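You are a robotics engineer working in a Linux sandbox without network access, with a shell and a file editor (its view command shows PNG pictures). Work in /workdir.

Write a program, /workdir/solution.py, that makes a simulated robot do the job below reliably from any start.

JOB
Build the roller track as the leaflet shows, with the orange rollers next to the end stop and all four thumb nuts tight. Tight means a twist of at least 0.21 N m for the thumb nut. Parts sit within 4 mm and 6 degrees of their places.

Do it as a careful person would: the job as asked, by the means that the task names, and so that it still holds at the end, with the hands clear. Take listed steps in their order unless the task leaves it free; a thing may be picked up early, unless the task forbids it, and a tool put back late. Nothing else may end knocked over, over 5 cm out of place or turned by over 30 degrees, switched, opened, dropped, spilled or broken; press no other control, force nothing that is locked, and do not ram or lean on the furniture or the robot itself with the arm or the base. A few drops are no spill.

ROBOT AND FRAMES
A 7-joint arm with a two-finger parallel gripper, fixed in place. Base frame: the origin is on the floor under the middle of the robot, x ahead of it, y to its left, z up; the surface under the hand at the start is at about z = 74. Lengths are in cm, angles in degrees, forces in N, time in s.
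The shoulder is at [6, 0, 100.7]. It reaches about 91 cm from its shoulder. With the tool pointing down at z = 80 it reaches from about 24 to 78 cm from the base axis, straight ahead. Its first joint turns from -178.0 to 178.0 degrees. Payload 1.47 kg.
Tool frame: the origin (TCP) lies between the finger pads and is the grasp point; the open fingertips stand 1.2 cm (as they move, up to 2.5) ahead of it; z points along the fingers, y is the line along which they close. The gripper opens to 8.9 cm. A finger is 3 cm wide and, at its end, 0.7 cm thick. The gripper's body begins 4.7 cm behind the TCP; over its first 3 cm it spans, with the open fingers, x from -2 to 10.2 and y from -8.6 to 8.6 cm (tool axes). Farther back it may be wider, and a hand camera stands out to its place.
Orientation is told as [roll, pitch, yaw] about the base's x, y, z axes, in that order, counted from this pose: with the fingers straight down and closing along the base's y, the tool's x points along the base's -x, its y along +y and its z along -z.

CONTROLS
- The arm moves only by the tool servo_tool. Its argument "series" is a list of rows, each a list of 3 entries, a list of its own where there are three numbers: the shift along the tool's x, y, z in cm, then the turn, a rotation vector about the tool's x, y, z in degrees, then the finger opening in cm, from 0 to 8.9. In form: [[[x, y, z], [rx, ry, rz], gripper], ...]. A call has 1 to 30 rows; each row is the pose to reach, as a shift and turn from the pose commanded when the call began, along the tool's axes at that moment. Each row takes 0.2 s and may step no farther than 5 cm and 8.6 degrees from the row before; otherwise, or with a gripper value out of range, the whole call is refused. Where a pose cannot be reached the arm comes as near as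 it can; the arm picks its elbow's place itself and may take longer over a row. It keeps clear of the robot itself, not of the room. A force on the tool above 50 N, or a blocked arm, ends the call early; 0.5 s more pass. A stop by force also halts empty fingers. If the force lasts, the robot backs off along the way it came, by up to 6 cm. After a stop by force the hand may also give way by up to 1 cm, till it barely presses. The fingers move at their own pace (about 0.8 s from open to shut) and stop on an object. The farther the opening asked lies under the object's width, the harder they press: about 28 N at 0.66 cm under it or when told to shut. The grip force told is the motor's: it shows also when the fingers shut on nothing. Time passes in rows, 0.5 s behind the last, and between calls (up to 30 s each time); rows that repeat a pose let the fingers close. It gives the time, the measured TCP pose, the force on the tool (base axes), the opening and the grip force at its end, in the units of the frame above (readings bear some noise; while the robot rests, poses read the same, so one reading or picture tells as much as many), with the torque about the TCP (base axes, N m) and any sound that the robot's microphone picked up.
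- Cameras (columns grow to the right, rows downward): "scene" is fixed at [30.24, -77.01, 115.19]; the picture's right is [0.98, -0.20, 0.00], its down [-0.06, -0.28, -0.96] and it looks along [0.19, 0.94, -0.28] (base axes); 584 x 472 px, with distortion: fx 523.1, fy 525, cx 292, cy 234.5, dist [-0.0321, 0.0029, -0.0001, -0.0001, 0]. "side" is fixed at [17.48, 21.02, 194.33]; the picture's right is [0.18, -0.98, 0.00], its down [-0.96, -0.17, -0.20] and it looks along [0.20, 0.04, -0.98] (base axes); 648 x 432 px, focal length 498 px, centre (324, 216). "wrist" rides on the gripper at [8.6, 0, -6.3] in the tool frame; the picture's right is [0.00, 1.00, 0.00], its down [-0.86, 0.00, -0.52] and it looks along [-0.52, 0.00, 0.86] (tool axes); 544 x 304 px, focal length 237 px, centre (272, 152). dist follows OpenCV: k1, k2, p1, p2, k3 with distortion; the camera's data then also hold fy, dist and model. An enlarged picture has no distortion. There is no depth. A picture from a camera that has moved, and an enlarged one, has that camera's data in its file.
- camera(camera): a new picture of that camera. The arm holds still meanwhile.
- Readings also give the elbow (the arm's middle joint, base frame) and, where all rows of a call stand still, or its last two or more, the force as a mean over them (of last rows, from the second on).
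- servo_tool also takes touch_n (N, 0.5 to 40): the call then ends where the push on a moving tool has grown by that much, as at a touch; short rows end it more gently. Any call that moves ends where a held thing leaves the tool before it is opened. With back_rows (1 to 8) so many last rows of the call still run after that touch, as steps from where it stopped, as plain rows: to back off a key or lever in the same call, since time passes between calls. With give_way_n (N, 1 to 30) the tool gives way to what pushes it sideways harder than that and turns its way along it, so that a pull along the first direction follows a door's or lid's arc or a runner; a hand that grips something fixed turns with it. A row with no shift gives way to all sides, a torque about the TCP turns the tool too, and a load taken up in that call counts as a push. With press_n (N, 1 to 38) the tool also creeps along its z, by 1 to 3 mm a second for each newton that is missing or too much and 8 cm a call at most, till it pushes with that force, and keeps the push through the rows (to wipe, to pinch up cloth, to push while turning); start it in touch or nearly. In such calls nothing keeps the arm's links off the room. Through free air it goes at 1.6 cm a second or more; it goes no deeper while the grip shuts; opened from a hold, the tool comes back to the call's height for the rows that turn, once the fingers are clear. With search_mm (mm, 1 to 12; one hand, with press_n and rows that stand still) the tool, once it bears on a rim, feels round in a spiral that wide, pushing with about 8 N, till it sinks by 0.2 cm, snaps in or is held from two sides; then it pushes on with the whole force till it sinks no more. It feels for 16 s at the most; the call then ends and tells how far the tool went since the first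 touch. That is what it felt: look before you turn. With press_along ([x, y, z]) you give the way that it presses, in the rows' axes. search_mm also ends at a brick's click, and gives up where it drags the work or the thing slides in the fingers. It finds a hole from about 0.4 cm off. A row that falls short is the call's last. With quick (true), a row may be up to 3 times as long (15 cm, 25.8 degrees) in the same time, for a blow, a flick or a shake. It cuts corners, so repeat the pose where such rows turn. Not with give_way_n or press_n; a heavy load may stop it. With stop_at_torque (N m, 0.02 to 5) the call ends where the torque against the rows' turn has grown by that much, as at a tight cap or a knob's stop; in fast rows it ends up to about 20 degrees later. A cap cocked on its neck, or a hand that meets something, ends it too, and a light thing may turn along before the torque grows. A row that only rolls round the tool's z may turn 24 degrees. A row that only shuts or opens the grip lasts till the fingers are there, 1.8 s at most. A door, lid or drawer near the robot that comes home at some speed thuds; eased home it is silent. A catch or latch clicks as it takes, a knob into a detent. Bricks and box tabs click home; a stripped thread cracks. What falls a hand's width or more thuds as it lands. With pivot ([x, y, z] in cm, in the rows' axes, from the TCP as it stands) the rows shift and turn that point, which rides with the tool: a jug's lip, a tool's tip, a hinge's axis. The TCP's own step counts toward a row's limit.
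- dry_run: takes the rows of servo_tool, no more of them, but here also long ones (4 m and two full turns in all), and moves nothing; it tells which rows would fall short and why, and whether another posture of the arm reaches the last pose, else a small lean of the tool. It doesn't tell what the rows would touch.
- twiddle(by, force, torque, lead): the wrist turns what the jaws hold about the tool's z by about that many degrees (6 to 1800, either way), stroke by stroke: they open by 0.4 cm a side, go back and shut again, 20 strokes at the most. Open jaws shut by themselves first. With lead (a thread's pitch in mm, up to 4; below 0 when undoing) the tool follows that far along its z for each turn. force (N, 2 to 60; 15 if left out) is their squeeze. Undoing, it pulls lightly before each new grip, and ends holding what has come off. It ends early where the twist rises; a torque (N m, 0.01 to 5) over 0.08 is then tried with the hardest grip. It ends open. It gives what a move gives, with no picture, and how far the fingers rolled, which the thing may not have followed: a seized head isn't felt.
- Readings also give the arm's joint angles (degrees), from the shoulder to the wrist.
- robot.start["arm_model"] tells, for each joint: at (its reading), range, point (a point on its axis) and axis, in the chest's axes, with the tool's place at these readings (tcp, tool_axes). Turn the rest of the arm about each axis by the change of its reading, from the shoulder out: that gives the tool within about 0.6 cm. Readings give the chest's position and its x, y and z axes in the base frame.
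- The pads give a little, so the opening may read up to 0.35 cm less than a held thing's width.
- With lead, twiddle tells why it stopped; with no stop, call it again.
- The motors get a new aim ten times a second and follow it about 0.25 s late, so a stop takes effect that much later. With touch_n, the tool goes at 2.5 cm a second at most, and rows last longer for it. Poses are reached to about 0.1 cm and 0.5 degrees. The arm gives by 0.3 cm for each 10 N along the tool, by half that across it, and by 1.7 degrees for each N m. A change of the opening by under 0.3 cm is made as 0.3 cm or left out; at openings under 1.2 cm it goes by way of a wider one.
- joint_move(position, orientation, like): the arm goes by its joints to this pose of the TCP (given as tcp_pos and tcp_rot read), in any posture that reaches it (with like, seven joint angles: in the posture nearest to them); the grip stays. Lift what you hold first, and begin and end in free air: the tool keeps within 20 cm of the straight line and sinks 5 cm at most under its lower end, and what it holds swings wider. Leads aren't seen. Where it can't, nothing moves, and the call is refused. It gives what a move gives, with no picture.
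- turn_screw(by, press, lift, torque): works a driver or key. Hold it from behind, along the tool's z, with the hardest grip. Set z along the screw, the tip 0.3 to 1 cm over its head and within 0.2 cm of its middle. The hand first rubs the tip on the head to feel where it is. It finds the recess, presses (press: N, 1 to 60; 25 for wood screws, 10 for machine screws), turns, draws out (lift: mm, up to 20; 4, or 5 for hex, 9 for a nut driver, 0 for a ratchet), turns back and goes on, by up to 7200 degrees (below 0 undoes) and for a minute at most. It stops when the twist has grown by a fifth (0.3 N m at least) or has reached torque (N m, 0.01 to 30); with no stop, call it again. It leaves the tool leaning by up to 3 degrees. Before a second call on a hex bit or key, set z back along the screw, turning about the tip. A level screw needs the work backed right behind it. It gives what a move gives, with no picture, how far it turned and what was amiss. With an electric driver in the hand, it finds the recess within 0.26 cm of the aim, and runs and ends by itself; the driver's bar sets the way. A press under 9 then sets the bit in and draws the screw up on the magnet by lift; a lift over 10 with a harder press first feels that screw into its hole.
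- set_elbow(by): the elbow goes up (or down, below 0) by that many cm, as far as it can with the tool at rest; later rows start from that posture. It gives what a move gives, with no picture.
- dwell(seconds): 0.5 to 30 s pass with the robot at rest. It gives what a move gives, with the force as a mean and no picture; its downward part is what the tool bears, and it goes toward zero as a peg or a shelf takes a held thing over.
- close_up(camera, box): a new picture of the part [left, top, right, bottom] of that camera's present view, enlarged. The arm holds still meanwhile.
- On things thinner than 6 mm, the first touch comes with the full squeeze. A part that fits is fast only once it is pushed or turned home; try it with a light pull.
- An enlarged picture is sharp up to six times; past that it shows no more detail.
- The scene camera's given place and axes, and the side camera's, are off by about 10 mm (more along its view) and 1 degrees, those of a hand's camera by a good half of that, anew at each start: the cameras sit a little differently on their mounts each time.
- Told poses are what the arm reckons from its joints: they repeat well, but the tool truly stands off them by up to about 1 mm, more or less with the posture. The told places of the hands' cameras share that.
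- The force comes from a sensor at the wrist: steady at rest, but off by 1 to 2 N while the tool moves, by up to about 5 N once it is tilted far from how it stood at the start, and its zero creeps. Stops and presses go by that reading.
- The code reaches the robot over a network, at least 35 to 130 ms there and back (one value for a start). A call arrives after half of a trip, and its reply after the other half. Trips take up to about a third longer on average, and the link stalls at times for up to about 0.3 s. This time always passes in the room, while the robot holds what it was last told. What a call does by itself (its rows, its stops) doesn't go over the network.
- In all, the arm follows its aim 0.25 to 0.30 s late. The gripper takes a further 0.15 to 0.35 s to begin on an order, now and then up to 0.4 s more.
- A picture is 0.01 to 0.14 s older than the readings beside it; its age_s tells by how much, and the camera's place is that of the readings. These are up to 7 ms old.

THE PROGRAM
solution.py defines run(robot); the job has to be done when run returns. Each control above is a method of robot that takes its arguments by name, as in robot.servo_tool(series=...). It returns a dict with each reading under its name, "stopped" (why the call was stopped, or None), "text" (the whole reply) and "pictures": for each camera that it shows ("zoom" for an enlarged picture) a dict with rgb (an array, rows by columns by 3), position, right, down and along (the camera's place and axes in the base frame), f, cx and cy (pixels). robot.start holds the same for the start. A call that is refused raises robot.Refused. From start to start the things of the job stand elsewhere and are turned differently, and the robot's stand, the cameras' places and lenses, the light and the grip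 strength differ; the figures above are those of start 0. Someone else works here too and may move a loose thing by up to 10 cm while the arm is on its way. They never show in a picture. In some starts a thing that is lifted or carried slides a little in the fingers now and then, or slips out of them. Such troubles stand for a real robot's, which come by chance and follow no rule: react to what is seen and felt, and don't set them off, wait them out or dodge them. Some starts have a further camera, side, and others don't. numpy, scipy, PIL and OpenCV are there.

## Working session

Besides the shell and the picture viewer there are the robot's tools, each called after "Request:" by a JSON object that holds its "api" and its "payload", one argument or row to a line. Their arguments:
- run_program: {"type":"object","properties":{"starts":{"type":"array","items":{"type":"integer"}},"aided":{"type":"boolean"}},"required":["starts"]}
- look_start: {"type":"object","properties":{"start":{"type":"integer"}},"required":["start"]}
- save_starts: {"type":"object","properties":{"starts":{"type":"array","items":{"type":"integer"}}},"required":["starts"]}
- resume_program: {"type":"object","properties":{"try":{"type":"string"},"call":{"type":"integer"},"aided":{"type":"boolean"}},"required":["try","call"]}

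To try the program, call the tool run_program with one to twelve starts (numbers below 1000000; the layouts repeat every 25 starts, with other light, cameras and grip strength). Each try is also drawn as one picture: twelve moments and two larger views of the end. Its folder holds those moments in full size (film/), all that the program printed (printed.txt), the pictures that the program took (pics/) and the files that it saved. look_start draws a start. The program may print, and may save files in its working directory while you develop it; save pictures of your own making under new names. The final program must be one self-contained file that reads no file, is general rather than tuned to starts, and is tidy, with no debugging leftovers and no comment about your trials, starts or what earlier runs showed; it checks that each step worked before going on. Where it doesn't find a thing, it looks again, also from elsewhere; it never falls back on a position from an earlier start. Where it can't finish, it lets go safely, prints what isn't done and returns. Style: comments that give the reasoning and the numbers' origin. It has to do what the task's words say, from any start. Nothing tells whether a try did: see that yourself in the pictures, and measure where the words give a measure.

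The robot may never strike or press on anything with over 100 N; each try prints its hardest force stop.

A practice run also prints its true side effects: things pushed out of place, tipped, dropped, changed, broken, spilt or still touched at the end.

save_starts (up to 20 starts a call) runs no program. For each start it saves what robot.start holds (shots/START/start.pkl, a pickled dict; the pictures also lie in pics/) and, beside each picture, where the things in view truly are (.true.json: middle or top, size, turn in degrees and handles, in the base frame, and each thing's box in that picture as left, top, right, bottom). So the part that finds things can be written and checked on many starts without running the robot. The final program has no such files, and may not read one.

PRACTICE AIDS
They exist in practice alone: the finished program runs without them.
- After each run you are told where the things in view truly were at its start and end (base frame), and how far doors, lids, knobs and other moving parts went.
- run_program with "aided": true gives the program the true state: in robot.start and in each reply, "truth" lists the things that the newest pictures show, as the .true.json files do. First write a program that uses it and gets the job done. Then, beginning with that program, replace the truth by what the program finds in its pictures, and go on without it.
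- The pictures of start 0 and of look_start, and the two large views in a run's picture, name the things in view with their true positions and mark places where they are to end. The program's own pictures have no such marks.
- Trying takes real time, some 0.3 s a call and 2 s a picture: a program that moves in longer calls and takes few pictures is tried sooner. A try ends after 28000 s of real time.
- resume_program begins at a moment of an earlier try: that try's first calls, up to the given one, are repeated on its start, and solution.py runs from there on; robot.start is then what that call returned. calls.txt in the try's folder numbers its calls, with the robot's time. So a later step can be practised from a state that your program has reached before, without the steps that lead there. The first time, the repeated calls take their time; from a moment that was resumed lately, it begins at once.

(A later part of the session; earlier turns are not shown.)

```bash
cd /workdir && cat src/e_bench.py
```

```text
# ---------------------------------------------------------------- knowing the bench

# For each part: length, width and bore of the patch of colour that it shows from above.
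PATCHES = {'rail': (33, 2.0, 0), 'bar': (33, 2.2, 0), 'end stop': (12, 1.6, 0),
           'steel roller': (14.5, 2.7, 0), 'orange roller': (14.5, 2.7, 0),
           'sleeve': (2.0, 2.0, 0.3), 'nut': (3.0, 3.0, 0.3)}
BENCH_TOP = box(-60, 60, -27.5, 30, -4, -PLATE_THICKNESS)  # around the plate, as far as parts may lie
LEAFLET_BOX = frame(axes=LEAN) @ frame((0, 8.5, 16)), np.array([22.5, 10, 16])  # with its prop and a margin
PLATE_BOXES = [box(-17, 17, -10, 10, -PLATE_THICKNESS, 0),
               *[box(x - 0.4, x + 0.4, y - 0.4, y + 0.4, 0, STUD_HEIGHT) for x, y in STUDS],
               *[box(13.5, 16.5, 4.0 * side, 6.7 * side, 0, 2.6) for side in (-1, 1)]]  # the stop's brackets
TRAY = box(-6.7, 6.7, -2.7, 2.7, -ROLLER_RADIUS - TRAY_THICKNESS, -ROLLER_RADIUS)  # under each roller


class Bench:
    """Where the plate and the parts are."""

    def __init__(self, arm):
        self.arm = arm
        self.level = 74.0  # as told; the calibration measures it
        self.plate = None
        self.site = None  # the plate's first pose: the bench is counted from there
        self.leaflet = None
        self.seats = []
        self.parts = []
        self.grooves = []  # the places of the rollers' tray

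    def local(self, points):
        return apply(inv(self.site), points)

    def loose(self, name):
        return [part for part in self.parts if part.name == name and not part.fitted]

    def missing(self):
        return len(self.parts) < sum(COUNTS.values())

    def obstacles(self, without=None):
        tray = [piece for groove in self.grooves for piece in placed(groove, [TRAY])]
        return (placed(self.site, [BENCH_TOP]) + placed(self.leaflet, [LEAFLET_BOX]) + placed(self.plate, PLATE_BOXES)
                + tray + [piece for part in self.parts if part is not without for piece in part.boxes()])

    def free_places(self, part):
        """Where a part can be laid down with room around it, those in easiest reach first."""
        if part.name in ROLLERS:  # anywhere but in the tray it would roll off
            poses, room = self.grooves, 0.5
            things = [piece for other in self.parts for piece in other.boxes()]
        else:
            poses = [self.site @ frame((x, y, part.shape.half[2] - PLATE_THICKNESS), rot(Z * turn))
                     for x in range(-42, 43, 3) for y in range(-23, 2, 3) for turn in (0, 90)]
            poses = [pose for pose in poses if self.local(apply(pose, skin(part.boxes(np.eye(4)), 99)))[:, 1].min() > -25]
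            things, room = self.obstacles()[1:], 2.5
        poses = sorted(poses, key=lambda pose: abs(norm((pose[:3, 3] - self.arm.shoulder)[:2]) - 50))
        return [pose for pose in poses if clearances(skin(part.boxes(pose), 1.5), things, room).min() >= room]

    def locate_plate(self):
        arm = self.arm
        arm.opening = 0.8  # nearly shut, the fingers hide least
        arm.move(shifted(arm.aim, Z * max(2, self.level + 42 - arm.aim[2, 3])))
        for k, heading in enumerate((10, -30, 50, -70, 90, 30, -10, -50, 70)):
            target = np.r_[(arm.shoulder + 52 * rot(Z * heading)[:, 0])[:2], self.level]
            (arm.move if k else arm.unwind)(arm.facing(target, 52))
            plate = find_plate(arm.overview(), self.level)
            if plate is not None:
                return self.calibrate(frame([*plate[:2, 3], self.level + PLATE_THICKNESS],
                                            rot(Z * bearing(plate[:3, 0]))))
        raise Trouble('the base plate is not to be seen')

    def calibrate(self, plate):
        """The plate is seen from eight sides; only the true mount makes all views agree."""
        arm, views, sightings = self.arm, [], []
        for along, distance, swing, pitch in ((-14, 36, 0, 25), (4, 34, 100, 28), (-4, 27, 70, 0),
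                                              (-10, 26, 0, 0), (10, 26, 0, 0), (4, 27, -70, 0),
                                              (-4, 34, -100, 28), (14, 36, 0, 25)):
            arm.move(arm.facing(apply(plate, along * X), distance, swing, pitch))
            pair = [arm.close_up(placed(plate, [box(0, x, -11, 11, 0, 3)])) for x in (-18, 18)]
            seen, quality = match_plate(pair, plate)
            if quality > 0.45:
                views += pair
                sightings.append((pair[0].told, inv(pair[0].pose) @ seen))
        if len(sightings) < 5:
            raise Trouble('the base plate was not seen well enough')
        self.plate, arm.mount, miss = calibrate(views, *reconcile(sightings, plate))
        self.level = self.plate[2, 3] - PLATE_THICKNESS
        if miss > 0.06:  # twice what a good calibration leaves
            raise Trouble('the views of the base plate disagree')
        self.site, self.seats = self.plate, leaflet_steps(self.plate)

    def locate_leaflet(self, views):
        pose, axes = self.site @ frame((0, 19, -PLATE_THICKNESS)), self.site[:3, :3]
        pose = search(LEAFLET, pose, views, (14, 8, 0, 0, 0, 16), axes, step=0.4)
        pose, quality = refine(LEAFLET, pose, views, (1, 1, 0, 0, 0, 1))
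        if quality < 0.3:
            raise Trouble('the leaflet is not to be seen')
        self.leaflet = pose

    def see_track(self, views, screens=(), anywhere=False):
        """The plate's pose, measured with all that is fitted to it, and how far that puts the
        studs from where they were (inf if the views don't show the track)."""
        track, pose = Shape(PLATE.half, (0, 0, 0)), self.plate
        track.include(PLATE, np.eye(4))
        for part in self.parts:
            if part.fitted:
                track.include(part.shape, inv(self.plate) @ part.pose)
        if anywhere:
            pose = search(track, pose, views, (12, 12, 0, 0, 0, 30), screens=screens, step=0.6)
        pose = search(track, pose, views, (0.75, 0.75, 0, 0, 0, 1.5), screens=screens, step=0.15)
        pose, quality = refine(track, pose, views, (1, 1, 0, 0, 0, 1), screens=screens)
        moved = norm(apply(pose - self.plate, [(x, y, 0) for x, y in STUDS]), axis=1).max()
        return pose, moved if quality > 0.4 else np.inf

    def move_track(self, pose):
        for thing in self.seats + [part for part in self.parts if part.fitted]:
            thing.pose = pose @ inv(self.plate) @ thing.pose
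        self.plate = pose

    def recognise(self, views):
        """Brings the loose parts up to date: those in sight are checked, missing ones sought."""
        for part in [part for part in self.parts if not part.fitted]:
            if self.in_sight(part, views, self.obstacles(part)) and self.measure(part, views)[1] < 0.45:
                self.parts.remove(part)
        corners = apply(self.site, skin([BENCH_TOP], 999))
        plan = Map(views, corners.min(0), corners.max(0))
        for name, shape in SHAPES.items():
            missing = COUNTS[name] - sum(part.name == name for part in self.parts)
            if missing:
                height = self.level + (TRAY_THICKNESS + ROLLER_RADIUS if name in ROLLERS else 2 * shape.half[2])
                peaks = plan.peaks(plan.of(name, height), *PATCHES[name], COUNTS[name] + 6)
                found = [self.examine(name, views, *peak) for peak in peaks]
                for merit, part in sorted(found, key=lambda entry: -entry[0]):
                    if merit > 1.15 and missing and self.vacant(part):
                        self.parts.append(part)
                        missing -= 1
                        if name in ROLLERS and all(gap(part.pose, groove)[0] > 2 for groove in self.grooves):
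                            self.grooves.append(part.pose)

    def examine(self, name, views, place, heading, colour):
        """A patch of colour as a part, and how well colour and edges bear that out (0 to 2)."""
        raised = name in ROLLERS or (abs(apply(inv(self.plate), [*place, 0])[:2]) < [17, 10]).all()
        part = Part(name, frame([*place, self.level + raised * TRAY_THICKNESS + SHAPES[name].half[2]],
                                rot(Z * heading)))
        if not self.vacant(part):
            return 0, part
        spans = (0.6, 0.6, 0, 0, 0, 0) if name in RINGS else (1.5, 0.9, 0, 0, 0, 3)
        part.pose = search(part.shape, part.pose, views, spans, part.pose[:3, :3], step=0.15)
        part.pose, quality = self.measure(part, views)
        return (colour + quality) * (quality > 0.45 and self.in_sight(part, views)), part

    def in_sight(self, part, views, screens=()):
        """Whether both ends of a part show; else nothing tells where it lies along its length."""
        ends = apply(part.pose, part.shape.half * np.array([[1, 0, 1], [-1, 0, 1]]))
        return np.any([view.shows(ends, screens) for view in views], axis=0).all()

    def vacant(self, part):
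        """Whether a part can lie there: on the bench, and not inside something known."""
        x, y, _ = self.local(part.place)
        things = self.obstacles(part)[1:]
        return abs(x) < 60 and -27.5 < y < 30 and clearances(part.place[None], things).min() > 0.5

    def measure(self, part, views):
        leeway = (1, 1, 0, 0, 0, 0 if part.name in RINGS else 2)
        return refine(part.shape, part.pose, views, leeway, screens=self.obstacles(part)[1:])
```

```bash
cd /workdir && cat src/f_plan.py
```

```text
# ---------------------------------------------------------------- choosing a grasp

PINCH = 0.9  # held no deeper than this, a rail or bar can rock between the fingertips
# For each part: its width between the pads; how far over its middle the fingers' depth is
# counted from; the depths to try, best first; and how far from its middle it may be held.
GRIPS = {'rail': (2.0, RAIL_HEIGHT / 2, (2.4, PINCH), 4), 'bar': (2.2, BAR_HEIGHT / 2, (1.35, PINCH), 4),
         'end stop': (1.6, STOP_HEIGHT / 2, (1.9,), 2),
         'steel roller': (2.7, 0, (0.85, 0.6, 0.4), 6), 'orange roller': (2.7, 0, (0.85, 0.6, 0.4), 6),
         'sleeve': (2.0, SLEEVE_HEIGHT / 2, (2.0,), 0), 'nut': (2.9, NUT_HEIGHT / 2, (1.3,), 0)}
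LONG = ('rail', 'bar')  # these go onto two studs at once
THREAD_LENGTH, THREAD_PLAY = 1.75, 0.21  # a stud's threaded end, and the play of a hole on it
FREE_TILT = 2.0  # what the play on the plain shank allows a rail
NUT_OPENING = 3.8


class Seat:
    """A place for a part, and how far above it the part is clear of everything."""

    def __init__(self, name, pose, rise):
        self.name, self.pose, self.rise = name, pose, rise
        self.part = None


class Grasp:
    """`hold` is the part's pose in the tool frame; `start` and `end` are its poses when it is
    taken and let go, as the hand sees them (a round part looks the same from many sides)."""

    def __init__(self, part, hold, start, end, rise, opening):
        self.part, self.hold, self.start, self.end, self.rise = part, hold, start, end, rise
        self.opening, self.width = opening, GRIPS[part.name][0]
        self.taken = None  # the tool's pose at the grip
        self.bias, self.quality = np.eye(4), 0.8  # of the camera's first sight of it in the fingers


def holds(name):
    """The ways to hold a part, plainest first: (cost, hold, depth).  A pitch keeps the pads flat on it."""
    width, anchor, depths, farthest = GRIPS[name]
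    ways = []
    for pitch, offset, depth in itertools.product(range(-40, 41, 5), range(-farthest, farthest + 1, 2), depths):
        axes = tool_axes(0, pitch)
        past = (depth - 1.6 * abs(axes[2, 0])) / -axes[2, 2]  # the pad's lower corner is at that depth
        tool = frame([offset, 0, anchor] - (fingertip(width) - past) * axes[:, 2], axes)
        if past > -0.3 + 0.6 * (name not in ROLLERS):
            ways.append((abs(pitch) / 20 + abs(offset) / 3 + 0.7 * depths.index(depth), inv(tool), depth))
    return sorted(ways, key=lambda way: way[0])


def likenesses(name, pose):
    """The poses in which a part would look just the same, and how awkward each is."""
    turns = range(0, 360, 15) if name in RINGS else (0, 180)
    rolls = sorted(range(-30, 31, 5), key=abs) if name in ROLLERS else (0,)
    return [(abs(roll) / 15, pose @ frame(axes=rot(Z * turn) @ rot(X * roll))) for roll in rolls for turn in turns]


def hand_skin(opening):
    return np.vstack([skin(finger_boxes(opening), 0.8), HAND_SKIN])


class Planner:
    def __init__(self, arm, bench):
        self.arm, self.bench = arm, bench
        self.shunned = []  # tool poses at which something went wrong

    def rocked(self, name, pose, hold, tilt, play):
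        """The tool pose with the hand tipped about a rail's or bar's length.  The part tips
        along as far as its play on the studs allows; for the rest it rocks in the fingers."""
        half, along = SHAPES[name].half[2], self.bench.plate[:3, 0]
        engaged = np.clip(self.bench.plate[2, 3] + STUD_HEIGHT - pose[2, 3] + half, 0, 2 * half)
        allowed = min(tilt, np.degrees(np.arctan2(play, engaged)))
        part = turned(pose, along * allowed, pose[:3, 3] + Z * (engaged / 2 - half))
        return turned(part @ inv(hold), along * (tilt - allowed), apply(part, Z * (half - PINCH / 2)))

    def tool_for(self, name, pose, hold):
        """The tool pose that has a part at this pose, and the tilt that this takes where the
        far studs lie beyond the upright hand's reach."""
        if name not in LONG:
            return pose @ inv(hold), 0
        for tilt in np.arange(0, 25, 0.25):
            tool = self.rocked(name, pose, hold, tilt, THREAD_PLAY)
            if self.arm.spare(tool) > 0.3 + np.clip((tilt - FREE_TILT) / 3, 0, 1):  # rocking takes some room
                break
        return tool, tilt

    def strain(self, tools, hand, obstacles):
        """How awkward it is to be at these poses; inf if the arm can't or the hand would touch."""
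        if min(map(self.arm.spare, tools)) < 0.3 or not self.arm.reaches(tools[0], 0.3):
            return np.inf
        room = np.ones(len(obstacles))
        for tool in tools:
            room = np.minimum(room, clearances(apply(tool, hand), obstacles))
            if room.min() < 0.12:
                return np.inf
        return (4 * (np.maximum(0.6 - room, 0) ** 2).sum() + (self.arm.swing(tools[0]) / 130) ** 4
                + max(0, 1 - self.arm.spare(tools[0]))
                + sum(1.5 for pose in self.shunned if np.less(gap(pose, tools[0]), (6, 20)).all()))

    def blindness(self, tool, name, pose, obstacles):
        """The share of a part's top that is hidden from the camera just before and after the grip."""
        eye = apply(tool @ frame(-4 * Z), self.arm.tool_to_camera[:3, 3])
        marks = apply(pose, Z * SHAPES[name].half[2] + 0.7 * np.array([X, -X, Y, -Y]))
        return hidden(marks, eye, obstacles).mean()

    def stance(self, seat, hold, opening, obstacles, most_tilt, limit):
        """The cheapest way to have the hand at a seat, back out and lift: (cost, part's pose)."""
        hand, best = hand_skin(opening), None
        ways = likenesses(seat.name, seat.pose)
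        for cost, alike in sorted(ways, key=lambda way: way[0] + abs(self.arm.swing(way[1] @ inv(hold))) / 1000):
            if cost >= limit:
                break
            tools, tilts = zip(*[self.tool_for(seat.name if most_tilt else None, shifted(alike, Z * up), hold)
                                 for up in (0, 1.2, seat.rise + 0.7)])
            if tilts[-1] <= most_tilt:
                cost += min(tilts[-1], 4) / 2
                cost += self.strain([*tools, tools[0] @ frame(-1.2 * Z), tools[0] @ frame(-4 * Z)], hand, obstacles)
                if cost < limit:
                    cost += 4 * self.blindness(tools[0], seat.name, alike, obstacles)
                if cost < limit:
                    limit, best = cost, alike
        return (np.inf, None) if best is None else (limit, best)

    def grasp(self, part, seat, on_track=True, limit=10.0):
        """The best grasp for bringing the part to the seat, or None."""
        obstacles, width, best = self.bench.obstacles(part), GRIPS[part.name][0], None
        for cost, hold, depth in holds(part.name):
            if cost >= limit:
                break
            most_tilt = on_track * (20 if depth == PINCH else FREE_TILT)
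            placing, end = self.stance(seat, hold, width + 0.6, obstacles, most_tilt, limit - cost)
            for extra, opening in ((0, width + 1.2), (0.4, width + 0.6)) if end is not None else ():
                total = cost + placing + extra
                taking, start = self.stance(Seat(part.name, part.pose, 3.3), hold, opening, obstacles, 0, limit - total)
                if start is not None:
                    limit = total + taking
                    best = Grasp(part, hold, start, end, seat.rise, opening)
        return best

    def stroke(self, seat):
        """Tool poses 4 degrees apart that turn a seated nut clockwise by 88 to 152 degrees.
        At a far stud the hand leans, so it has to swing about the stud, not its own axis."""
        obstacles, hand = self.bench.obstacles(seat.part), hand_skin(NUT_OPENING)
        away = self.arm.outward(seat.pose[:3, 3])
        for half, (_, hold, _) in ((half, way) for way in holds('nut') for half in (76, 60, 44)):
            for middle in (0, 20, -20, 40, -40):
                tools = [frame(seat.pose[:3, 3], rot(Z * (away + middle - turn))) @ inv(hold)
                         for turn in range(-half, half + 1, 4)]
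                if all(self.strain([tool, shifted(tool, Z), shifted(tool, Z) @ frame(-3 * Z)], hand, obstacles) < 2.5
                       for tool in tools[::-2]):
                    return tools
        raise Trouble('there is no room to turn the nut')


def leaflet_steps(plate):
    """The seats in the leaflet's order; of each kind the far ones come first."""
    def seat(name, x, y, height, rise=None, turn=0):
        half = SHAPES[name].half[2]
        return Seat(name, plate @ frame((x, y, height), rot(Z * turn)), rise or STUD_HEIGHT - height + half)

    sleeves, bars = RAIL_HEIGHT + SLEEVE_HEIGHT / 2, RAIL_HEIGHT + SLEEVE_HEIGHT + BAR_HEIGHT / 2
    return [*[seat('rail', 0, y, RAIL_HEIGHT / 2) for y in (STUD_Y, -STUD_Y)],
            *[seat('steel roller' if k < 4 else 'orange roller', x, 0, ROLLER_AXIS_HEIGHT,
                   RAIL_HEIGHT - ROLLER_AXIS_HEIGHT + ROLLER_RADIUS, 90) for k, x in enumerate(SLOTS)],
            seat('end stop', STUD_X, 0, STOP_HEIGHT / 2, 2.6, 90),
            *[seat('sleeve', x, y, sleeves) for x, y in STUDS],
            *[seat('bar', 0, y, bars) for y in (STUD_Y, -STUD_Y)],
            *[seat('nut', x, y, bars + (BAR_HEIGHT + NUT_HEIGHT) / 2) for x, y in STUDS]]
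```

```bash
cd /workdir && cat src/g_job.py
```

```text
# ---------------------------------------------------------------- the job

THREAD_PITCH = 0.125  # M8
NUT_START = 0.7  # a nut slips on to this height over its seat; there its thread takes
TIGHT, PULL_TO = 0.21, 0.36  # asked for, and aimed at; the pads slip on the nut at about 0.5


class Job:
    def __init__(self, robot):
        self.arm = Arm(robot)
        self.bench = Bench(self.arm)
        self.planner = Planner(self.arm, self.bench)
        self.held = None  # the grasp in force

    # -------- getting about

    def load(self):
        return self.held.part.boxes(self.arm.pose @ self.held.hold) if self.held else []

    def aloft(self, pose):
        """The way from a pose to where the hand and its load clear the studs and the leaflet."""
        points = skin(finger_boxes(2) + HAND + (self.held.part.boxes(self.held.hold) if self.held else []), 99)
        rise = max(0, self.bench.plate[2, 3] + STUD_HEIGHT + 1.6 * (not self.held) + 0.7 - apply(pose, points)[:, 2].min())
        way = [pose] + [self.arm.within(shifted(pose, Z * lift)) for lift in (min(rise, 4), rise)]
        way.append(shifted(way[-1], -self.bench.site[:3, 1] * max(0, self.bench.local(way[-1][:3, 3])[1] - 2)))
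        return way

    def travel(self, goal):
        self.arm.raise_elbow()
        way = self.aloft(self.arm.aim)[1:] + self.aloft(goal)[::-1]
        self.arm.move(*way, step=2.5 if self.held else 3.5)

    def park(self):
        self.travel(self.arm.facing(self.bench.site[:3, 3], 50))

    def look(self, target, distance, across=None):
        """Pictures from above.  The fingers hide the picture's lower middle, so a long thing
        is best seen lying across it."""
        arm = self.arm
        arm.raise_elbow()
        if arm.twist > 70:
            self.park()
            arm.unwind(arm.aim)
        swing = 0 if across is None else (bearing(across) - arm.outward(target)) % 180 - 90
        self.travel(arm.facing(target, distance, swing))
        return arm.overview(2)

    def survey(self):
        """Looks over the whole bench; the near row is there because the fingers hide the front."""
        views, site = [], self.bench.site
        self.arm.opening = 0.8
        for x, y in ((36, 4), (0, 4), (-36, 4), (-32, -17), (0, -19), (32, -17)):
            views += self.look(apply(site, [x, y, 0]), 44, site[:3, 0])
        self.bench.locate_leaflet(views)
        self.bench.recognise(views)

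    def follow_track(self):
        """The plate lies loose on the bench, so its place is made sure of before the hand goes
        down to it.  A near view scatters by 0.2; a move is measured from above.  Tells the move."""
        arm, bench, before = self.arm, self.bench, self.bench.plate
        if bench.see_track(arm.overview(), self.load())[1] > 0.25:
            views = self.look(before[:3, 3], 40, before[:3, 0])
            pose, moved = bench.see_track(views, self.load(), anywhere=True)
            if moved == np.inf:
                raise Trouble('the track is not where it was')
            if moved > 0.2:
                bench.move_track(pose)
        return bench.plate @ inv(before)

    # -------- taking a part

    def find(self, name):
        """The nearest loose part of a kind, sought afresh from close by, and the views of it."""
        bench = self.bench
        for _ in range(3):
            if not bench.loose(name):
                break
            known = min(bench.loose(name), key=lambda part: norm(part.place - self.arm.shoulder))
            self.arm.opening = GRIPS[name][0] + 1.2
            views = self.look(known.place, 22 + 0.8 * known.shape.half[0], None if name in RINGS else known.pose[:3, 0])
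            bench.parts.remove(known)
            bench.recognise(views)
            for part in bench.loose(name):
                if norm(part.place - known.place) < 1.5:
                    return part, views
            if bench.missing():
                break
        raise Trouble(f'the {name} is not where it was')

    def pick(self, grasp, views):
        arm, bench, part = self.arm, self.bench, grasp.part
        arm.opening = grasp.opening
        self.travel(grasp.start @ inv(grasp.hold) @ frame(-4 * Z))
        view = arm.close_up(part.boxes())
        pose, quality = bench.measure(part, [view])
        if quality < 0.45 or gap(pose, part.pose)[0] > 0.4:
            raise Trouble(f'the {part.name} is no longer where it was')
        likeness = inv(part.pose) @ grasp.start
        part.pose = bench.measure(part, [view] + views)[0]
        grasp.start = part.pose @ likeness
        tool = grasp.taken = grasp.start @ inv(grasp.hold)
        arm.move(tool @ frame(-3.5 * Z))
        arm.move(tool, step=0.4, touch_n=5)
        arm.grip(0)
        self.held = grasp
        self.confirm_grip()
        # The camera judges changes of the hold better than the hold itself, unless that is far off.
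        seen, quality = self.sight_in_hand()
        along = (inv(grasp.hold) @ seen)[0, 3]
        if abs(along) > 0.25 and quality > 0.7:
            grasp.hold = grasp.hold @ frame(along * X)
        if gap(seen, grasp.hold)[0] < 0.35 and quality > 0.45:
            grasp.bias, grasp.quality = inv(seen) @ grasp.hold, quality

    def gripping(self, width):
        return width - 0.45 < self.arm.width < width + 0.35  # the pads give by up to 0.35

    def confirm_grip(self):
        if not self.gripping(self.held.width):
            raise Trouble(f'the {self.held.part.name} is not in the fingers')

    def sight_in_hand(self):
        """The part's pose in the fingers.  It may slide and turn in the pads' plane, most readily
        downwards.  Left out is what the camera can't tell: a plain part's place along its length
        with no end in sight, and a roller's tilt."""
        arm, grasp, name = self.arm, self.held, self.held.part.name
        view, shape = arm.close_up(self.load()), SHAPES[name]
        pose = view.tool @ grasp.hold @ inv(grasp.bias)
        axes, tilts = pose[:3, :3], name not in ROLLERS
        along = name != 'bar' if tilts else view.shows(apply(pose, [[7.6, 0, 1.2]]))[0]
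        leeway, best = ((0.3 if tilts else 0.1) * along, 0.1, 0.3, 0.5 * tilts, 2 * tilts, 0.5), (pose, -1)
        for k, spans in enumerate(([0] * 6, (0, 0, 1.2, 0, 0, 0), (1.5 * along, 0, 1.2, 0, 8 * tilts, 0))):
            if k < 2 or best[1] < 0.75 * grasp.quality:
                fit = refine(shape, search(shape, pose, [view], spans, axes), [view], leeway, axes)
                best = fit if fit[1] > best[1] + 0.08 else best
        return inv(view.tool) @ best[0], best[1]

    def inspect(self):
        """Brings the hold up to date, in case the part has slid."""
        self.confirm_grip()
        grasp = self.held
        seen, quality = self.sight_in_hand()
        if quality < 0.5 * grasp.quality:
            raise Trouble(f'the {grasp.part.name} has shifted in the fingers')
        distance, angle = gap(seen @ grasp.bias, grasp.hold)
        if distance > 0.08 or angle > 1.5:  # less is the noise of measuring
            grasp.hold = seen @ grasp.bias

    # -------- putting it in

    def tool_over(self, height):
        grasp = self.held
        name = grasp.part.name if grasp.end[2, 3] > self.bench.plate[2, 3] + 1.5 else None  # on the track
        return self.planner.tool_for(name, shifted(grasp.end, Z * height), grasp.hold)

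    def height(self):
        """How far the held part is over its seat."""
        return (self.arm.pose @ self.held.hold - self.held.end)[2, 3]

    def hover(self, seat):
        self.travel(self.tool_over(seat.rise + 0.7)[0])
        self.held.end = self.follow_track() @ self.held.end
        if gap(self.arm.aim, self.tool_over(seat.rise + 0.7)[0])[0] > 1:
            self.travel(self.tool_over(seat.rise + 0.7)[0])
        self.inspect()
        self.arm.move(self.tool_over(seat.rise + 0.5)[0])

    def descend(self, lowest, aside=0.0):
        """Down the planned line, until the part touches something."""
        heights = [*np.arange(self.height() - 0.1, lowest, -0.2), lowest, lowest]
        self.arm.follow([shifted(self.tool_over(height)[0], aside) for height in heights], touch_n=5)
        self.confirm_grip()

    def lower(self, seat, lowest):
        """Down to a height over the seat; where the part catches, the hand feels its way on."""
        arm, aside = self.arm, np.zeros(3)
        for _ in range(5):
            before = self.height()
            self.descend(lowest - 0.4, aside)
            caught = self.height()
            if caught > lowest + 0.2:
                arm.feel(7)
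            if seat.name not in ROLLERS:  # a roller that tips as one end catches would seem to have slid
                self.inspect()
            if self.height() > max(lowest + 0.45, caught - 0.3):
                arm.feel(9, search_mm=4)
            elif self.height() < lowest + 0.45:
                return
            aside = (arm.pose - self.tool_over(self.height())[0])[:3, 3] * [1, 1, 0]
            if self.height() > before - 0.2 or norm(aside) > 0.7:  # more than slips and errors explain
                break
        raise Trouble(f'the {seat.name} does not go in')

    def hook(self, seat, tilt):
        """A tipped part goes onto the studs' threads until it wedges.  Tipping the hand further
        rocks it upright between the fingertips, and friction keeps it so as the hand comes back."""
        grasp, hold, shank = self.held, self.held.hold, seat.rise - THREAD_LENGTH
        self.lower(seat, seat.rise - min(THREAD_PLAY / np.radians(tilt), THREAD_LENGTH) - 0.1)
        for _ in range(2):
            pose = shifted(grasp.end, Z * self.height())
            engaged = min(seat.rise - self.height(), 2 * grasp.part.shape.half[2])
            further = tilt + np.degrees(THREAD_PLAY / engaged) + 1.5  # 1.5 of it springs back
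            for way in ((further, THREAD_PLAY), (tilt, 0)):
                tool = self.planner.rocked(seat.name, pose, hold, *way)
                self.arm.follow(self.arm.path([tool], 0.4) + [tool] * 2)
            grasp.hold = inv(tool) @ pose
            self.descend(shank - 1.0)
            if self.height() < shank - 0.6:
                break

    def insert(self, seat):
        self.hover(seat)
        tilt = self.tool_over(seat.rise - 1)[1]
        if tilt > FREE_TILT + 1:
            self.hook(seat, tilt)
        height = NUT_START * (seat.name == 'nut')
        self.lower(seat, height)
        seat.part = self.held.part
        seat.part.pose, seat.part.fitted = shifted(seat.pose, Z * height), True
        self.release()

    def release(self):
        width, self.held = self.held.width, None
        self.arm.let_go(width + 0.6)

    def set_down(self, tool):
        """Lays the held part down by touch, with the hand at about this pose."""
        arm, grasp = self.arm, self.held
        self.travel(shifted(tool, 2.5 * Z))
        arm.follow([shifted(tool, Z * height) for height in np.arange(2.3, -0.7, -0.2)], touch_n=4)
        pose = tool @ grasp.hold
        grasp.part.pose = frame([*pose[:2, 3], grasp.start[2, 3]], rot(Z * bearing(pose[:3, 0])))
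        self.release()

    def fetch(self, part, views):
        """Brings a part nearer or clear of its neighbours, where it can be gripped as its seat needs."""
        for pose in self.bench.free_places(part)[:6]:
            grasp = self.planner.grasp(part, Seat(part.name, pose, 2.0), on_track=False, limit=14)
            if grasp is not None:
                self.pick(grasp, views)
                return self.set_down(grasp.end @ inv(grasp.hold))
        raise Trouble(f'the {part.name} cannot be reached')

    def check(self, seat):
        """Measures a fitted part, from afar too if the nearest view leaves doubt.  One that has
        caught on something stands at least 1.2 too high."""
        part = seat.part
        for distance in (0, 22 + 0.8 * part.shape.half[0], 35):
            views = self.look(part.place, distance, part.pose[:3, 0]) if distance else [self.arm.close_up(part.boxes())]
            screens, axes, along = self.bench.obstacles(part)[1:], part.pose[:3, :3], part.name not in LONG
            pose = search(part.shape, part.pose, views, (0.3 * along, 0.3, 0, 0, 0, 0), axes, screens, 0.1)
            pose, quality = refine(part.shape, pose, views, (0.3 * along, 0.3, 0.5, 0, 0, 0.5), axes, screens)
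            error = (inv(part.pose) @ pose)[:3, 3]
            if quality > 0.5 and norm(error[:2]) < 0.4 and abs(error[2]) < 0.6:
                return pose
        self.bench.parts.remove(part)
        seat.part = None
        raise Trouble(f'the {seat.name} is not in its place')

    def fit(self, seat):
        for _ in range(2):
            part, views = self.find(seat.name)
            grasp = self.planner.grasp(part, seat)
            if grasp is not None:
                self.pick(grasp, views)
                self.insert(seat)
                return self.check(seat)
            self.fetch(part, views)
        raise Trouble(f'the {seat.name} cannot be gripped as its place needs')

    # -------- the nuts

    def take_hold(self, tools, height):
        """Swings the open hand through these poses and grips the nut.  Gives the force and
        the moment before the grip, which are the sensor's zero in this posture."""
        arm = self.arm
        arm.move(*[shifted(tool, Z * height) for tool in tools])
        zero = arm.force, arm.moment
        arm.grip(0)
        if not self.gripping(GRIPS['nut'][0]):
            raise Trouble('the fingers missed the nut')
        return zero

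    def approach(self, seat):
        """Brings the open hand over a nut on its stud.  Gives the stroke and the nut's height."""
        self.arm.opening = NUT_OPENING
        self.travel(shifted(self.planner.stroke(seat)[0], Z) @ frame(-3 * Z))
        self.follow_track()
        height = (self.check(seat) - seat.pose)[2, 3]
        stroke = self.planner.stroke(seat)
        over = shifted(stroke[0], Z) @ frame(-3 * Z)
        if gap(self.arm.aim, over)[0] > 1:  # it took a second look from elsewhere
            self.travel(over)
        return stroke, max(height, 0)

    def run_down(self, seat):
        """Turns the nut down stroke by stroke until it meets the bar."""
        arm = self.arm
        stroke, height = self.approach(seat)
        sweep, back = 4 * (len(stroke) - 1), stroke[:1]
        for _ in range(int((height / THREAD_PITCH + 2) * 360 / sweep)):  # two turns to spare
            self.take_hold(back, height)
            heights = np.maximum(height - THREAD_PITCH / 90 * np.arange(len(stroke)), 0)
            stopped = arm.follow([shifted(tool, Z * up) for tool, up in zip(stroke, heights)][2::2], stop_at_torque=0.2)
            arm.grip(NUT_OPENING)
            reached = int(np.argmin([gap(arm.pose, tool)[1] for tool in stroke]))
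            height, back = heights[reached], stroke[reached:0:-6] + stroke[:1]
            seat.part.pose = shifted(seat.pose, Z * height)
            if stopped and height < 0.15:
                return arm.let_go(NUT_OPENING)
        raise Trouble('the nut does not come down onto the bar')

    def pull_tight(self, seat):
        """Turns the nut on in small steps until it bears the twist at rest.  (Moving, it shows
        more than it keeps.)  The pads hold best on its flats, which come by every 45 degrees."""
        arm = self.arm
        stroke, height = self.approach(seat)
        if height > 0.15:
            raise Trouble('the nut stands off the bar')
        force, moment = self.take_hold(stroke[:1], 0)
        borne = 0
        for tool in stroke[1:]:
            arm.follow([tool] * 4)
            lever = (arm.pose - seat.pose)[:3, 3] / 100  # from the stud to the TCP, in m
            borne = max(borne, (arm.moment - moment + np.cross(lever, arm.force - force))[2])
            if borne > PULL_TO:
                break
        arm.let_go(NUT_OPENING)
        if borne < TIGHT + 0.08:  # the readings scatter by 0.02, and their zero drifts by 0.04
            raise Trouble(f'the nut bears only {borne:.2f} N m')

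    # -------- the whole

    def recover(self):
        """Gets the hand free and empty after a trouble, and finds what has gone missing."""
        arm, bench, grasp = self.arm, self.bench, self.held
        if grasp is not None and self.gripping(grasp.width):
            while -0.5 < self.height() < grasp.rise and gap(arm.pose @ grasp.hold, grasp.end)[0] < grasp.rise + 1:
                before = self.height()
                arm.follow([self.tool_over(before + 0.3 * k)[0] for k in range(1, 9)], give_way_n=4)
                arm.aim = arm.pose
                if self.height() < before + 0.5:
                    raise Trouble(f'the {grasp.part.name} is stuck')
            self.set_down(grasp.taken)
        else:
            if grasp is not None:
                bench.parts.remove(grasp.part)
            self.held = None
            arm.let_go(max(arm.opening, arm.width + 0.6))
        if bench.seats and bench.missing():
            self.survey()

    def complete(self, seat):
        if seat.part is None:
            self.fit(seat)
        if seat.name == 'nut':
            self.run_down(seat)
            self.pull_tight(seat)

    def persist(self, step, *arguments):
        """Tries a step up to six times; from the third time on, with the hand set differently."""
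        self.planner.shunned = []
        for attempt in range(6):
            try:
                if attempt:
                    self.recover()
                return step(*arguments)
            except (Trouble, self.arm.robot.Refused) as trouble:
                print(trouble)
                self.planner.shunned += [self.arm.aim] * (attempt > 0)
        raise Trouble('giving up')

    def run(self):
        self.persist(self.bench.locate_plate)
        self.persist(self.survey)
        for seat in self.bench.seats:
            self.persist(self.complete, seat)
        for seat in self.bench.seats[-4:]:  # a bar settles as its second nut is done up
            self.persist(self.pull_tight, seat)
        self.park()
```

```bash
cd /workdir && cat tmp/dev.py tmp/x0.py tmp/x2.py tmp/ed.py tmp/p.sh tmp/sum.py tmp/rep.py; ls runs | tail -20; nproc; df -h /workdir | tail -1
```

```text
# ================= development harness
import pickle, time, os, traceback
np.set_printoptions(suppress=True, precision=2, linewidth=200)
NAMES={'slotted side rail':'rail','guide bar':'bar','steel roller':'steel roller','brake roller':'orange roller','spacer sleeve':'sleeve','end stop':'end stop','thumb nut':'nut'}
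import builtins
LOG = open('log.txt', 'w')
def log(*a): builtins.print(*a, file=LOG, flush=True)
def say(*a): log('SAY', *a); builtins.print(*a)
def print(*a): say(f'[{SPY[0].n+BASE[0]}]', *a)
class Spy:
    def __init__(s, robot):
        s.r = robot; s.start = robot.start; s.Refused = robot.Refused; s.n = 0; s.truth = None; s.job = None; s.t = 0
    def __getattr__(s, k):
        f = getattr(s.r, k)
        def call(**kw):
            r = f(**kw); s.n += 1
            if r.get('truth') is not None: s.truth = r['truth']
            if 'tcp_pos' in r:
                s.t = r['time_s']
                P = s.job.bench.plate if s.job else None
                p = np.array(r['tcp_pos']) if P is None else apply(inv(P), r['tcp_pos'])
                o = {a: b for a, b in kw.items() if a not in ('series','position','orientation','like','press_along')}
                extra = [l.split('; the commanded')[0] for l in r['text'].split('\n') if not l.startswith('joints allow') and l.split(':')[0] not in ('time_s','mean force','tcp_pos','tcp_rot','force','moment','gripper_width','grip_force','joint angles','elbow','chest position','chest axes')]
                log(f"  #{s.n+BASE[0]} t{s.t:.0f} {k[:5]} {len(kw.get('series', []))} {o or ''} p{p} F{r['force']} M{r['moment']} w{r['gripper_width']} g{r['grip_force']} J{np.round(r['joint angles']).astype(int).tolist()}", '|'.join(extra)[:260])
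                if 'heard' in r['text']: say(f'[{s.n+BASE[0]}]', [l for l in extra if 'heard' in l])
            return r
        return call
def pv(pose): return f'{pose[:3,3]} {rotvec(pose[:3,:3])}'
def overlay(tag, shape, pose, view):
    im = view.rgb.astype(np.uint8).copy()
    im = cv2.resize(im, None, fx=1.5, fy=1.5)
    for p in view.edges(shape, pose, [])[1]: cv2.circle(im, tuple(((p + 0.5) * 1.5).astype(int)), 1, (0, 255, 0), -1)
    cv2.imwrite(f'ov_{SPY[0].n+BASE[0]:04d}_{tag}.jpg', im[..., ::-1])
def wrapm(cls, name, after=None, before=None):
    f = getattr(cls, name)
    def g(self, *a, **k):
        if before: before(self, *a, **k)
        t = time.process_time()
        r = f(self, *a, **k)
        CPU[0] = time.process_time() - t
        if after: after(self, r, *a, **k)
        return r
    setattr(cls, name, g)
SPY = [None]; LAST = [None]; CPU = [0]; BASE = [0]
wrapm(Arm, 'close_up', lambda s, r, *a: LAST.__setitem__(0, r))
def true_of(name, place):
    T = [t for t in (SPY[0].truth or []) if NAMES.get(t['name']) == name]
    if not T: return ''
    t = min(T, key=lambda t: norm(np.array(t['centre']) - place))
    return f"TRUE{np.array(t['centre']) - place} yaw{t['yaw']} tilt{t['tilt']}" if norm(np.array(t['centre']) - place) < 3 or name != 'nut' else ''
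def _insp(s, r):
    g = s.held; d = inv(g.hold) @ r[0] @ g.bias
    log('INSPECT', g.part.name, pv(d), f'q{r[1]:.2f}', true_of(g.part.name, (LAST[0].tool @ g.hold)[:3,3]))
    overlay('hand', SHAPES[g.part.name], LAST[0].tool @ r[0], LAST[0])
wrapm(Job, 'sight_in_hand', _insp)
def _meas(s, r, part, views, rise=0, **k):
    if len(views) == 1:
        log('MEASURE', part.name, 'fitted' if part.fitted else 'loose', pv(inv(part.pose) @ r[0]), f'q{r[1]:.2f}', true_of(part.name, part.place))
        overlay('seat' if part.fitted else 'hover', part.shape, r[0], views[0])
wrapm(Bench, 'measure', _meas)
wrapm(Bench, 'recognise', lambda s, r, v: log('RECOGNISE', len(s.parts), f'cpu{CPU[0]:.1f}'))
wrapm(Job, 'lower', lambda s, r, seat, lowest: log('LOWER', f'h{s.height():.2f}', (inv(s.held.end) @ s.arm.pose @ s.held.hold)[:2,3]))
def _plan(s, g, part, *a, **k):
    if g is None: log('PLAN', part.name, 'NONE', f'cpu{CPU[0]:.1f}'); return
    t = inv(g.hold); a = s.arm
    log(f"PLAN {part.name} at {s.bench.local(part.place)} p{np.degrees(np.arcsin(t[2,0])):.0f} tip{apply(t,[0,0,2.5])} r{np.degrees(np.arcsin(g.start[2,1])):.0f}/{np.degrees(np.arcsin(g.end[2,1])):.0f} sw{a.swing(g.start@t):.0f}/{a.swing(g.end@t):.0f} o{g.opening} cpu{CPU[0]:.1f}")
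wrapm(Planner, 'grasp', _plan)
wrapm(Planner, 'stroke', lambda s, r, seat: log('STROKE', 4*(len(r)-1), f'p{np.degrees(np.arcsin(r[0][2,0])):.0f} sw{s.arm.swing(r[0]):.0f} cpu{CPU[0]:.1f}'))
def _complete(s, seat):
    log('====', seat.name, s.bench.local(seat.pose[:3,3])); save(s)
wrapm(Job, 'complete', None, _complete)
def save(job):
    r = job.arm.robot
    st = {k: v for k, v in r.start.items() if k != 'truth'}
    b = job.bench
    d = dict(leaflet=b.leaflet, site=b.site, start=st, arm={k: v for k, v in job.arm.__dict__.items() if k != 'robot'}, plate=b.plate, level=b.level, grooves=b.grooves,
             parts=[{k: v for k, v in p.__dict__.items() if k != 'shape'} for p in b.parts])
    pickle.dump(d, open(f'state_{r.n + BASE[0]}.pkl', 'wb')); log('STATE', r.n + BASE[0])
def load(robot, path):
    d = pickle.load(open(path, 'rb')); BASE[0] = int(path.split('_')[-1][:-4])
    spy = Spy(robot); spy.start = d['start']; job = Job(spy); spy.job = job; SPY[0] = spy
    job.arm.__dict__.update(d['arm']); b = job.bench; b.plate, b.level = d['plate'], d['level']
    b.grooves = d['grooves'] if 'grooves' in d else [shifted(t[0], Z*1.75) for t in d['tray']]
    for p in d['parts']:
        b.parts.append(Part(p['name'], p['pose'])); b.parts[-1].__dict__.update(p)
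    b.site = d.get('site', b.plate); b.leaflet = d.get('leaflet', b.site @ frame((0, 19, -0.8))); job.seats = b.seats = leaflet_steps(b.plate)
    for seat in job.seats:
        for p in b.parts:
            if p.fitted and p.name == seat.name and norm(p.place - seat.pose[:3,3]) < 1.2: seat.part = p
    return job
def guarded(f):
    try: f()
    except Exception as e: say('FAILED', repr(e)); log(traceback.format_exc())
def fresh(robot):
    spy = Spy(robot); job = Job(spy); spy.job = job; SPY[0] = spy
    return job
wrapm(Job, 'hook', lambda s, r, seat, tilt: (log('HOOK', tilt, f'h{s.height():.2f}'),))
def _tight(s, r, seat): log('TIGHT', s.bench.local(seat.pose[:3,3]))
wrapm(Job, 'pull_tight', _tight)

_refine = refine
LASTFIT = [None]
def refine(shape, pose, views, leeway, *a, **k):
    r = _refine(shape, pose, views, leeway, *a, **k); LASTFIT[0] = shape, r, views
    return r
def _track(s, r, views, screens=(), anywhere=False):
    shape, (pose, q), _ = LASTFIT[0]; P = s.plate
    log('TRACK', 'wide' * anywhere, pv(inv(P) @ pose), f'q{q:.2f} max{min(r[1], 99):.2f} cpu{CPU[0]:.1f}')
    if r[1] > 0.25: overlay('track', shape, pose, views[0])
wrapm(Bench, 'see_track', _track)
wrapm(Bench, 'move_track', lambda s, r, pose: log('MOVED'))
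wrapm(Bench, 'locate_leaflet', lambda s, r, v: log('LEAFLET', pv(inv(s.site) @ s.leaflet), LASTFIT[0][1][1]))
_check = Job.check
def check(s, seat):
    part = seat.part
    try: return _check(s, seat)
    finally:
        shape, (pose, q), views = LASTFIT[0]
        log('MEASURE', part.name, 'fitted', pv(inv(part.pose) @ pose), f'q{q:.2f}', len(views), true_of(part.name, part.place))
        overlay('seat', shape, pose, views[0])
Job.check = check
def run(robot):
    guarded(fresh(robot).run)
def run(robot):
    job = load(robot, '/workdir/runs/031_start32/state_114.pkl')
    arm, bench = job.arm, job.bench
    def go():
        for name, heights in (('steel roller', (5, 9, 12, 9)), ('orange roller', (9, 12)), ('sleeve', (4, 6, 9, 12)), ('nut', (4, 6, 9, 12)), ('end stop', (9,)), ('bar', (9, 12))):
            for h in heights:
                try:
                    part, views = job.find(name)
                    seat = [s for s in bench.seats if s.name == name][0]
                    grasp = job.planner.grasp(part, seat)
                    job.pick(grasp, views)
                    arm.move(arm.within(shifted(arm.aim, Z * h)))
                    arm.grip(grasp.width + 1); job.held = None
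                    arm.reading = arm.robot.dwell(seconds=2)
                    v = job.look(part.place, 35)
                    T = [t for t in SPY[0].truth if NAMES.get(t['name']) == name]
                    cv2.imwrite(f'drop_{name[:3]}_{SPY[0].n}.jpg', arm.overview()[0].rgb[..., ::-1])
                    T = sorted([t for t in SPY[0].truth if NAMES.get(t['name']) == name], key=lambda t: norm(t['centre'] - part.place))[:1]
                    say('DROP', name, h, [(np.array(t['centre']) - part.place, t['tilt']) for t in T])
                    part.fitted = True
                except Trouble as e:
                    say(e); job.held = None
    guarded(go)
def sub(f,*pairs):
    f='/workdir/'+f; s=open(f).read()
    for a,b in pairs:
        assert a in s,(f,a)
        s=s.replace(a,b)
    open(f,'w').write(s)
def between(f,a,b,new):
    f='/workdir/'+f; s=open(f).read(); i=s.index(a); j=s.index(b,i) if b else len(s)
    open(f,'w').write(s[:i]+new+s[j:])
#!/bin/bash
# p.sh pattern [n] [width] : print the newest run's log from the pattern on
f=$(ls -d /workdir/runs/*${S:+_start$S} | tail -1)/log.txt
awk -v p="$1" '$0~p{f=1} f' $f | head -${2:-60} | sed -e "s/ J\[[^]]*\]//; s/'press_along': \[[^]]*\]//; s/stopped in row \([0-9]*\): the force on the tool changed by as much as was asked/TOUCH\1/" | cut -c1-${3:-230}
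import re,glob,sys
import numpy as np
for f in sorted(glob.glob(f'/workdir/runs/{sys.argv[1]}_*/log.txt')):
    L=open(f).read().split('\n'); name=f.split('/')[-2]
    tq=[(float(m[1]),float(m[2])) for l in L if (m:=re.match(r'TRACK .*q([\d.]+) max([\d.]+)',l))]
    ok=[t for t in tq if t[0]>0.4]
    n=lambda s: sum(s in l for l in L)
    print(name,'track',len(tq),'low',len(tq)-len(ok),'wide',n('TRACK wide'),'moved',n('MOVED'),'maxnoise',np.sort([t[1] for t in ok])[-3:],'search',n('search_mm'),'tight',n('TIGHT'),'elbow',n('set_e'),'joint',n('joint'))
    for l in L:
        if (m:=re.match(r'INSPECT (.*?) \[(.*?)\] \[(.*?)\] q([\d.]+)',l)):
            d=np.array(m[2].split(),float); r=np.array(m[3].split(),float)
            if np.linalg.norm(d)>0.27 or abs(r).max()>2.5 or float(m[4])<0.5: print('    ',l[:150])
        if (m:=re.match(r'MEASURE (.*?) fitted \[(.*?)\] \[(.*?)\] q([\d.]+)',l)):
            d=np.array(m[2].split(),float)
            if np.linalg.norm(d)>0.3 or float(m[4])<0.55: print('    ',l[:150])
exec(open('/workdir/tmp/lib.py').read())
import re
class Replay:
    def __init__(s, run):
        s.dir = '/workdir/runs/' + run; s.i = int(run.split('start')[1])
        calls = [l.split() for l in open(s.dir + '/calls.txt') if l[0].isdigit()]
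        ups = [int(c[0]) for c in calls if c[3] == 'close_up']
        pics = sorted(glob.glob(s.dir + '/pics/*_zoom.png'), key=lambda f: int(os.path.basename(f).split('_')[0]))
        ups = ups[len(ups) - len(pics):]
        s.pics = dict(zip(ups, pics)); s.log = open(s.dir + '/log.txt').read().split('\n')
        s.width = {int(m[1]): float(m[2]) for l in s.log if (m := re.match(r'  #(\d+) .* w([\d.]+) g', l))}
        s.states = [(s.log[k-1].split('[')[0][5:].strip(), int(l.split()[1])) for k, l in enumerate(s.log) if l.startswith('STATE')]
        s.truth = {}
        for f in glob.glob(f'/workdir/shots/{s.i % 25}/pics/*.true.json'):
            T = json.load(open(f)); T = T if isinstance(T, list) else T['things']
            for t in T:
                if t['name'] in NAMES: s.truth[tuple(t['centre'])] = t
    def job(s, n):
        d = pickle.load(open(f'{s.dir}/state_{n}.pkl', 'rb'))
        class R: start = d['start']
        job = Job(R()); job.arm.__dict__.update(d['arm']); b = job.bench
        b.plate, b.level, b.grooves = d['plate'], d['level'], d['grooves']
        for p in d['parts']:
            b.parts.append(Part(p['name'], p['pose'])); b.parts[-1].__dict__.update(p)
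        b.site = d.get('site', b.plate); b.leaflet = d.get('leaflet', b.site @ frame((0, 19, -0.8))); job.seats = b.seats = leaflet_steps(b.plate); s.arm = job.arm
        return job
    def view(s, n):
        p = json.load(open(s.pics[n][:-3] + 'json')); p['rgb'] = cv2.imread(s.pics[n])[..., ::-1]
        return View(p, s.arm.mount, s.arm.tool_to_camera, s.width[max(k for k in s.width if k < n)])
    def after(s, n, count): return [s.view(k) for k in sorted(s.pics) if k > n][:count] if 0 else [s.view(k) for k in [k for k in sorted(s.pics) if k > n][:count]]
    def true(s, name, place):
        T = [np.array(t['centre']) for t in s.truth.values() if NAMES[t['name']] == name]
        return min(T, key=lambda c: norm(c - place))
def draw(view, shape, pose, scale=1.5):
    im = cv2.resize(view.rgb.astype(np.uint8), None, fx=scale, fy=scale)
    for p in view.edges(shape, pose, [])[1]: cv2.circle(im, tuple(((p + 0.5) * scale).astype(int)), 1, (0, 255, 0), -1)
    return im
def show(ims, cols=2, out='/workdir/tmp/g.png'):
    ims = list(ims); h, w = ims[0].shape[:2]; ims = [cv2.resize(i, (w, h)) for i in ims]
    ims += [np.zeros_like(ims[0])] * (-len(ims) % cols)
    cv2.imwrite(out, np.vstack([np.hstack(ims[k:k+cols]) for k in range(0, len(ims), cols)])[..., ::-1])
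def inhand(r):
    """(name, hold, [calls]) for each grasp of a run"""
    out=[]; last=0
    for l in r.log:
        if (m:=re.match(r'  #(\d+) ',l)): last=int(m[1])
        if (m:=re.match(r'PLAN (.*) at .* p(\S+) tip\[(.*?)\]',l)):
            name=m[1]; p=float(m[2]); tip=np.array(m[3].split(),float)
            h=min((w[1] for w in holds(name)), key=lambda h: abs(np.degrees(np.arcsin(inv(h)[2,0]))-p)+norm(apply(inv(h),[0,0,2.5])-tip))
            out.append((name,h,[]))
        if l.startswith('INSPECT') and out:
            n=last+1
            if n in r.pics and n not in out[-1][2]: out[-1][2].append(n)
    return [o for o in out if o[2]]
029_start0
029_start1
029_start10
029_start11
029_start2
029_start3
029_start4
029_start5
029_start6
029_start7
029_start8
029_start9
030_start5
031_start10
031_start25
031_start26
031_start28
031_start30
031_start32
032_start32
2
/dev/vda        252G  3.7G   78G   5% /
```

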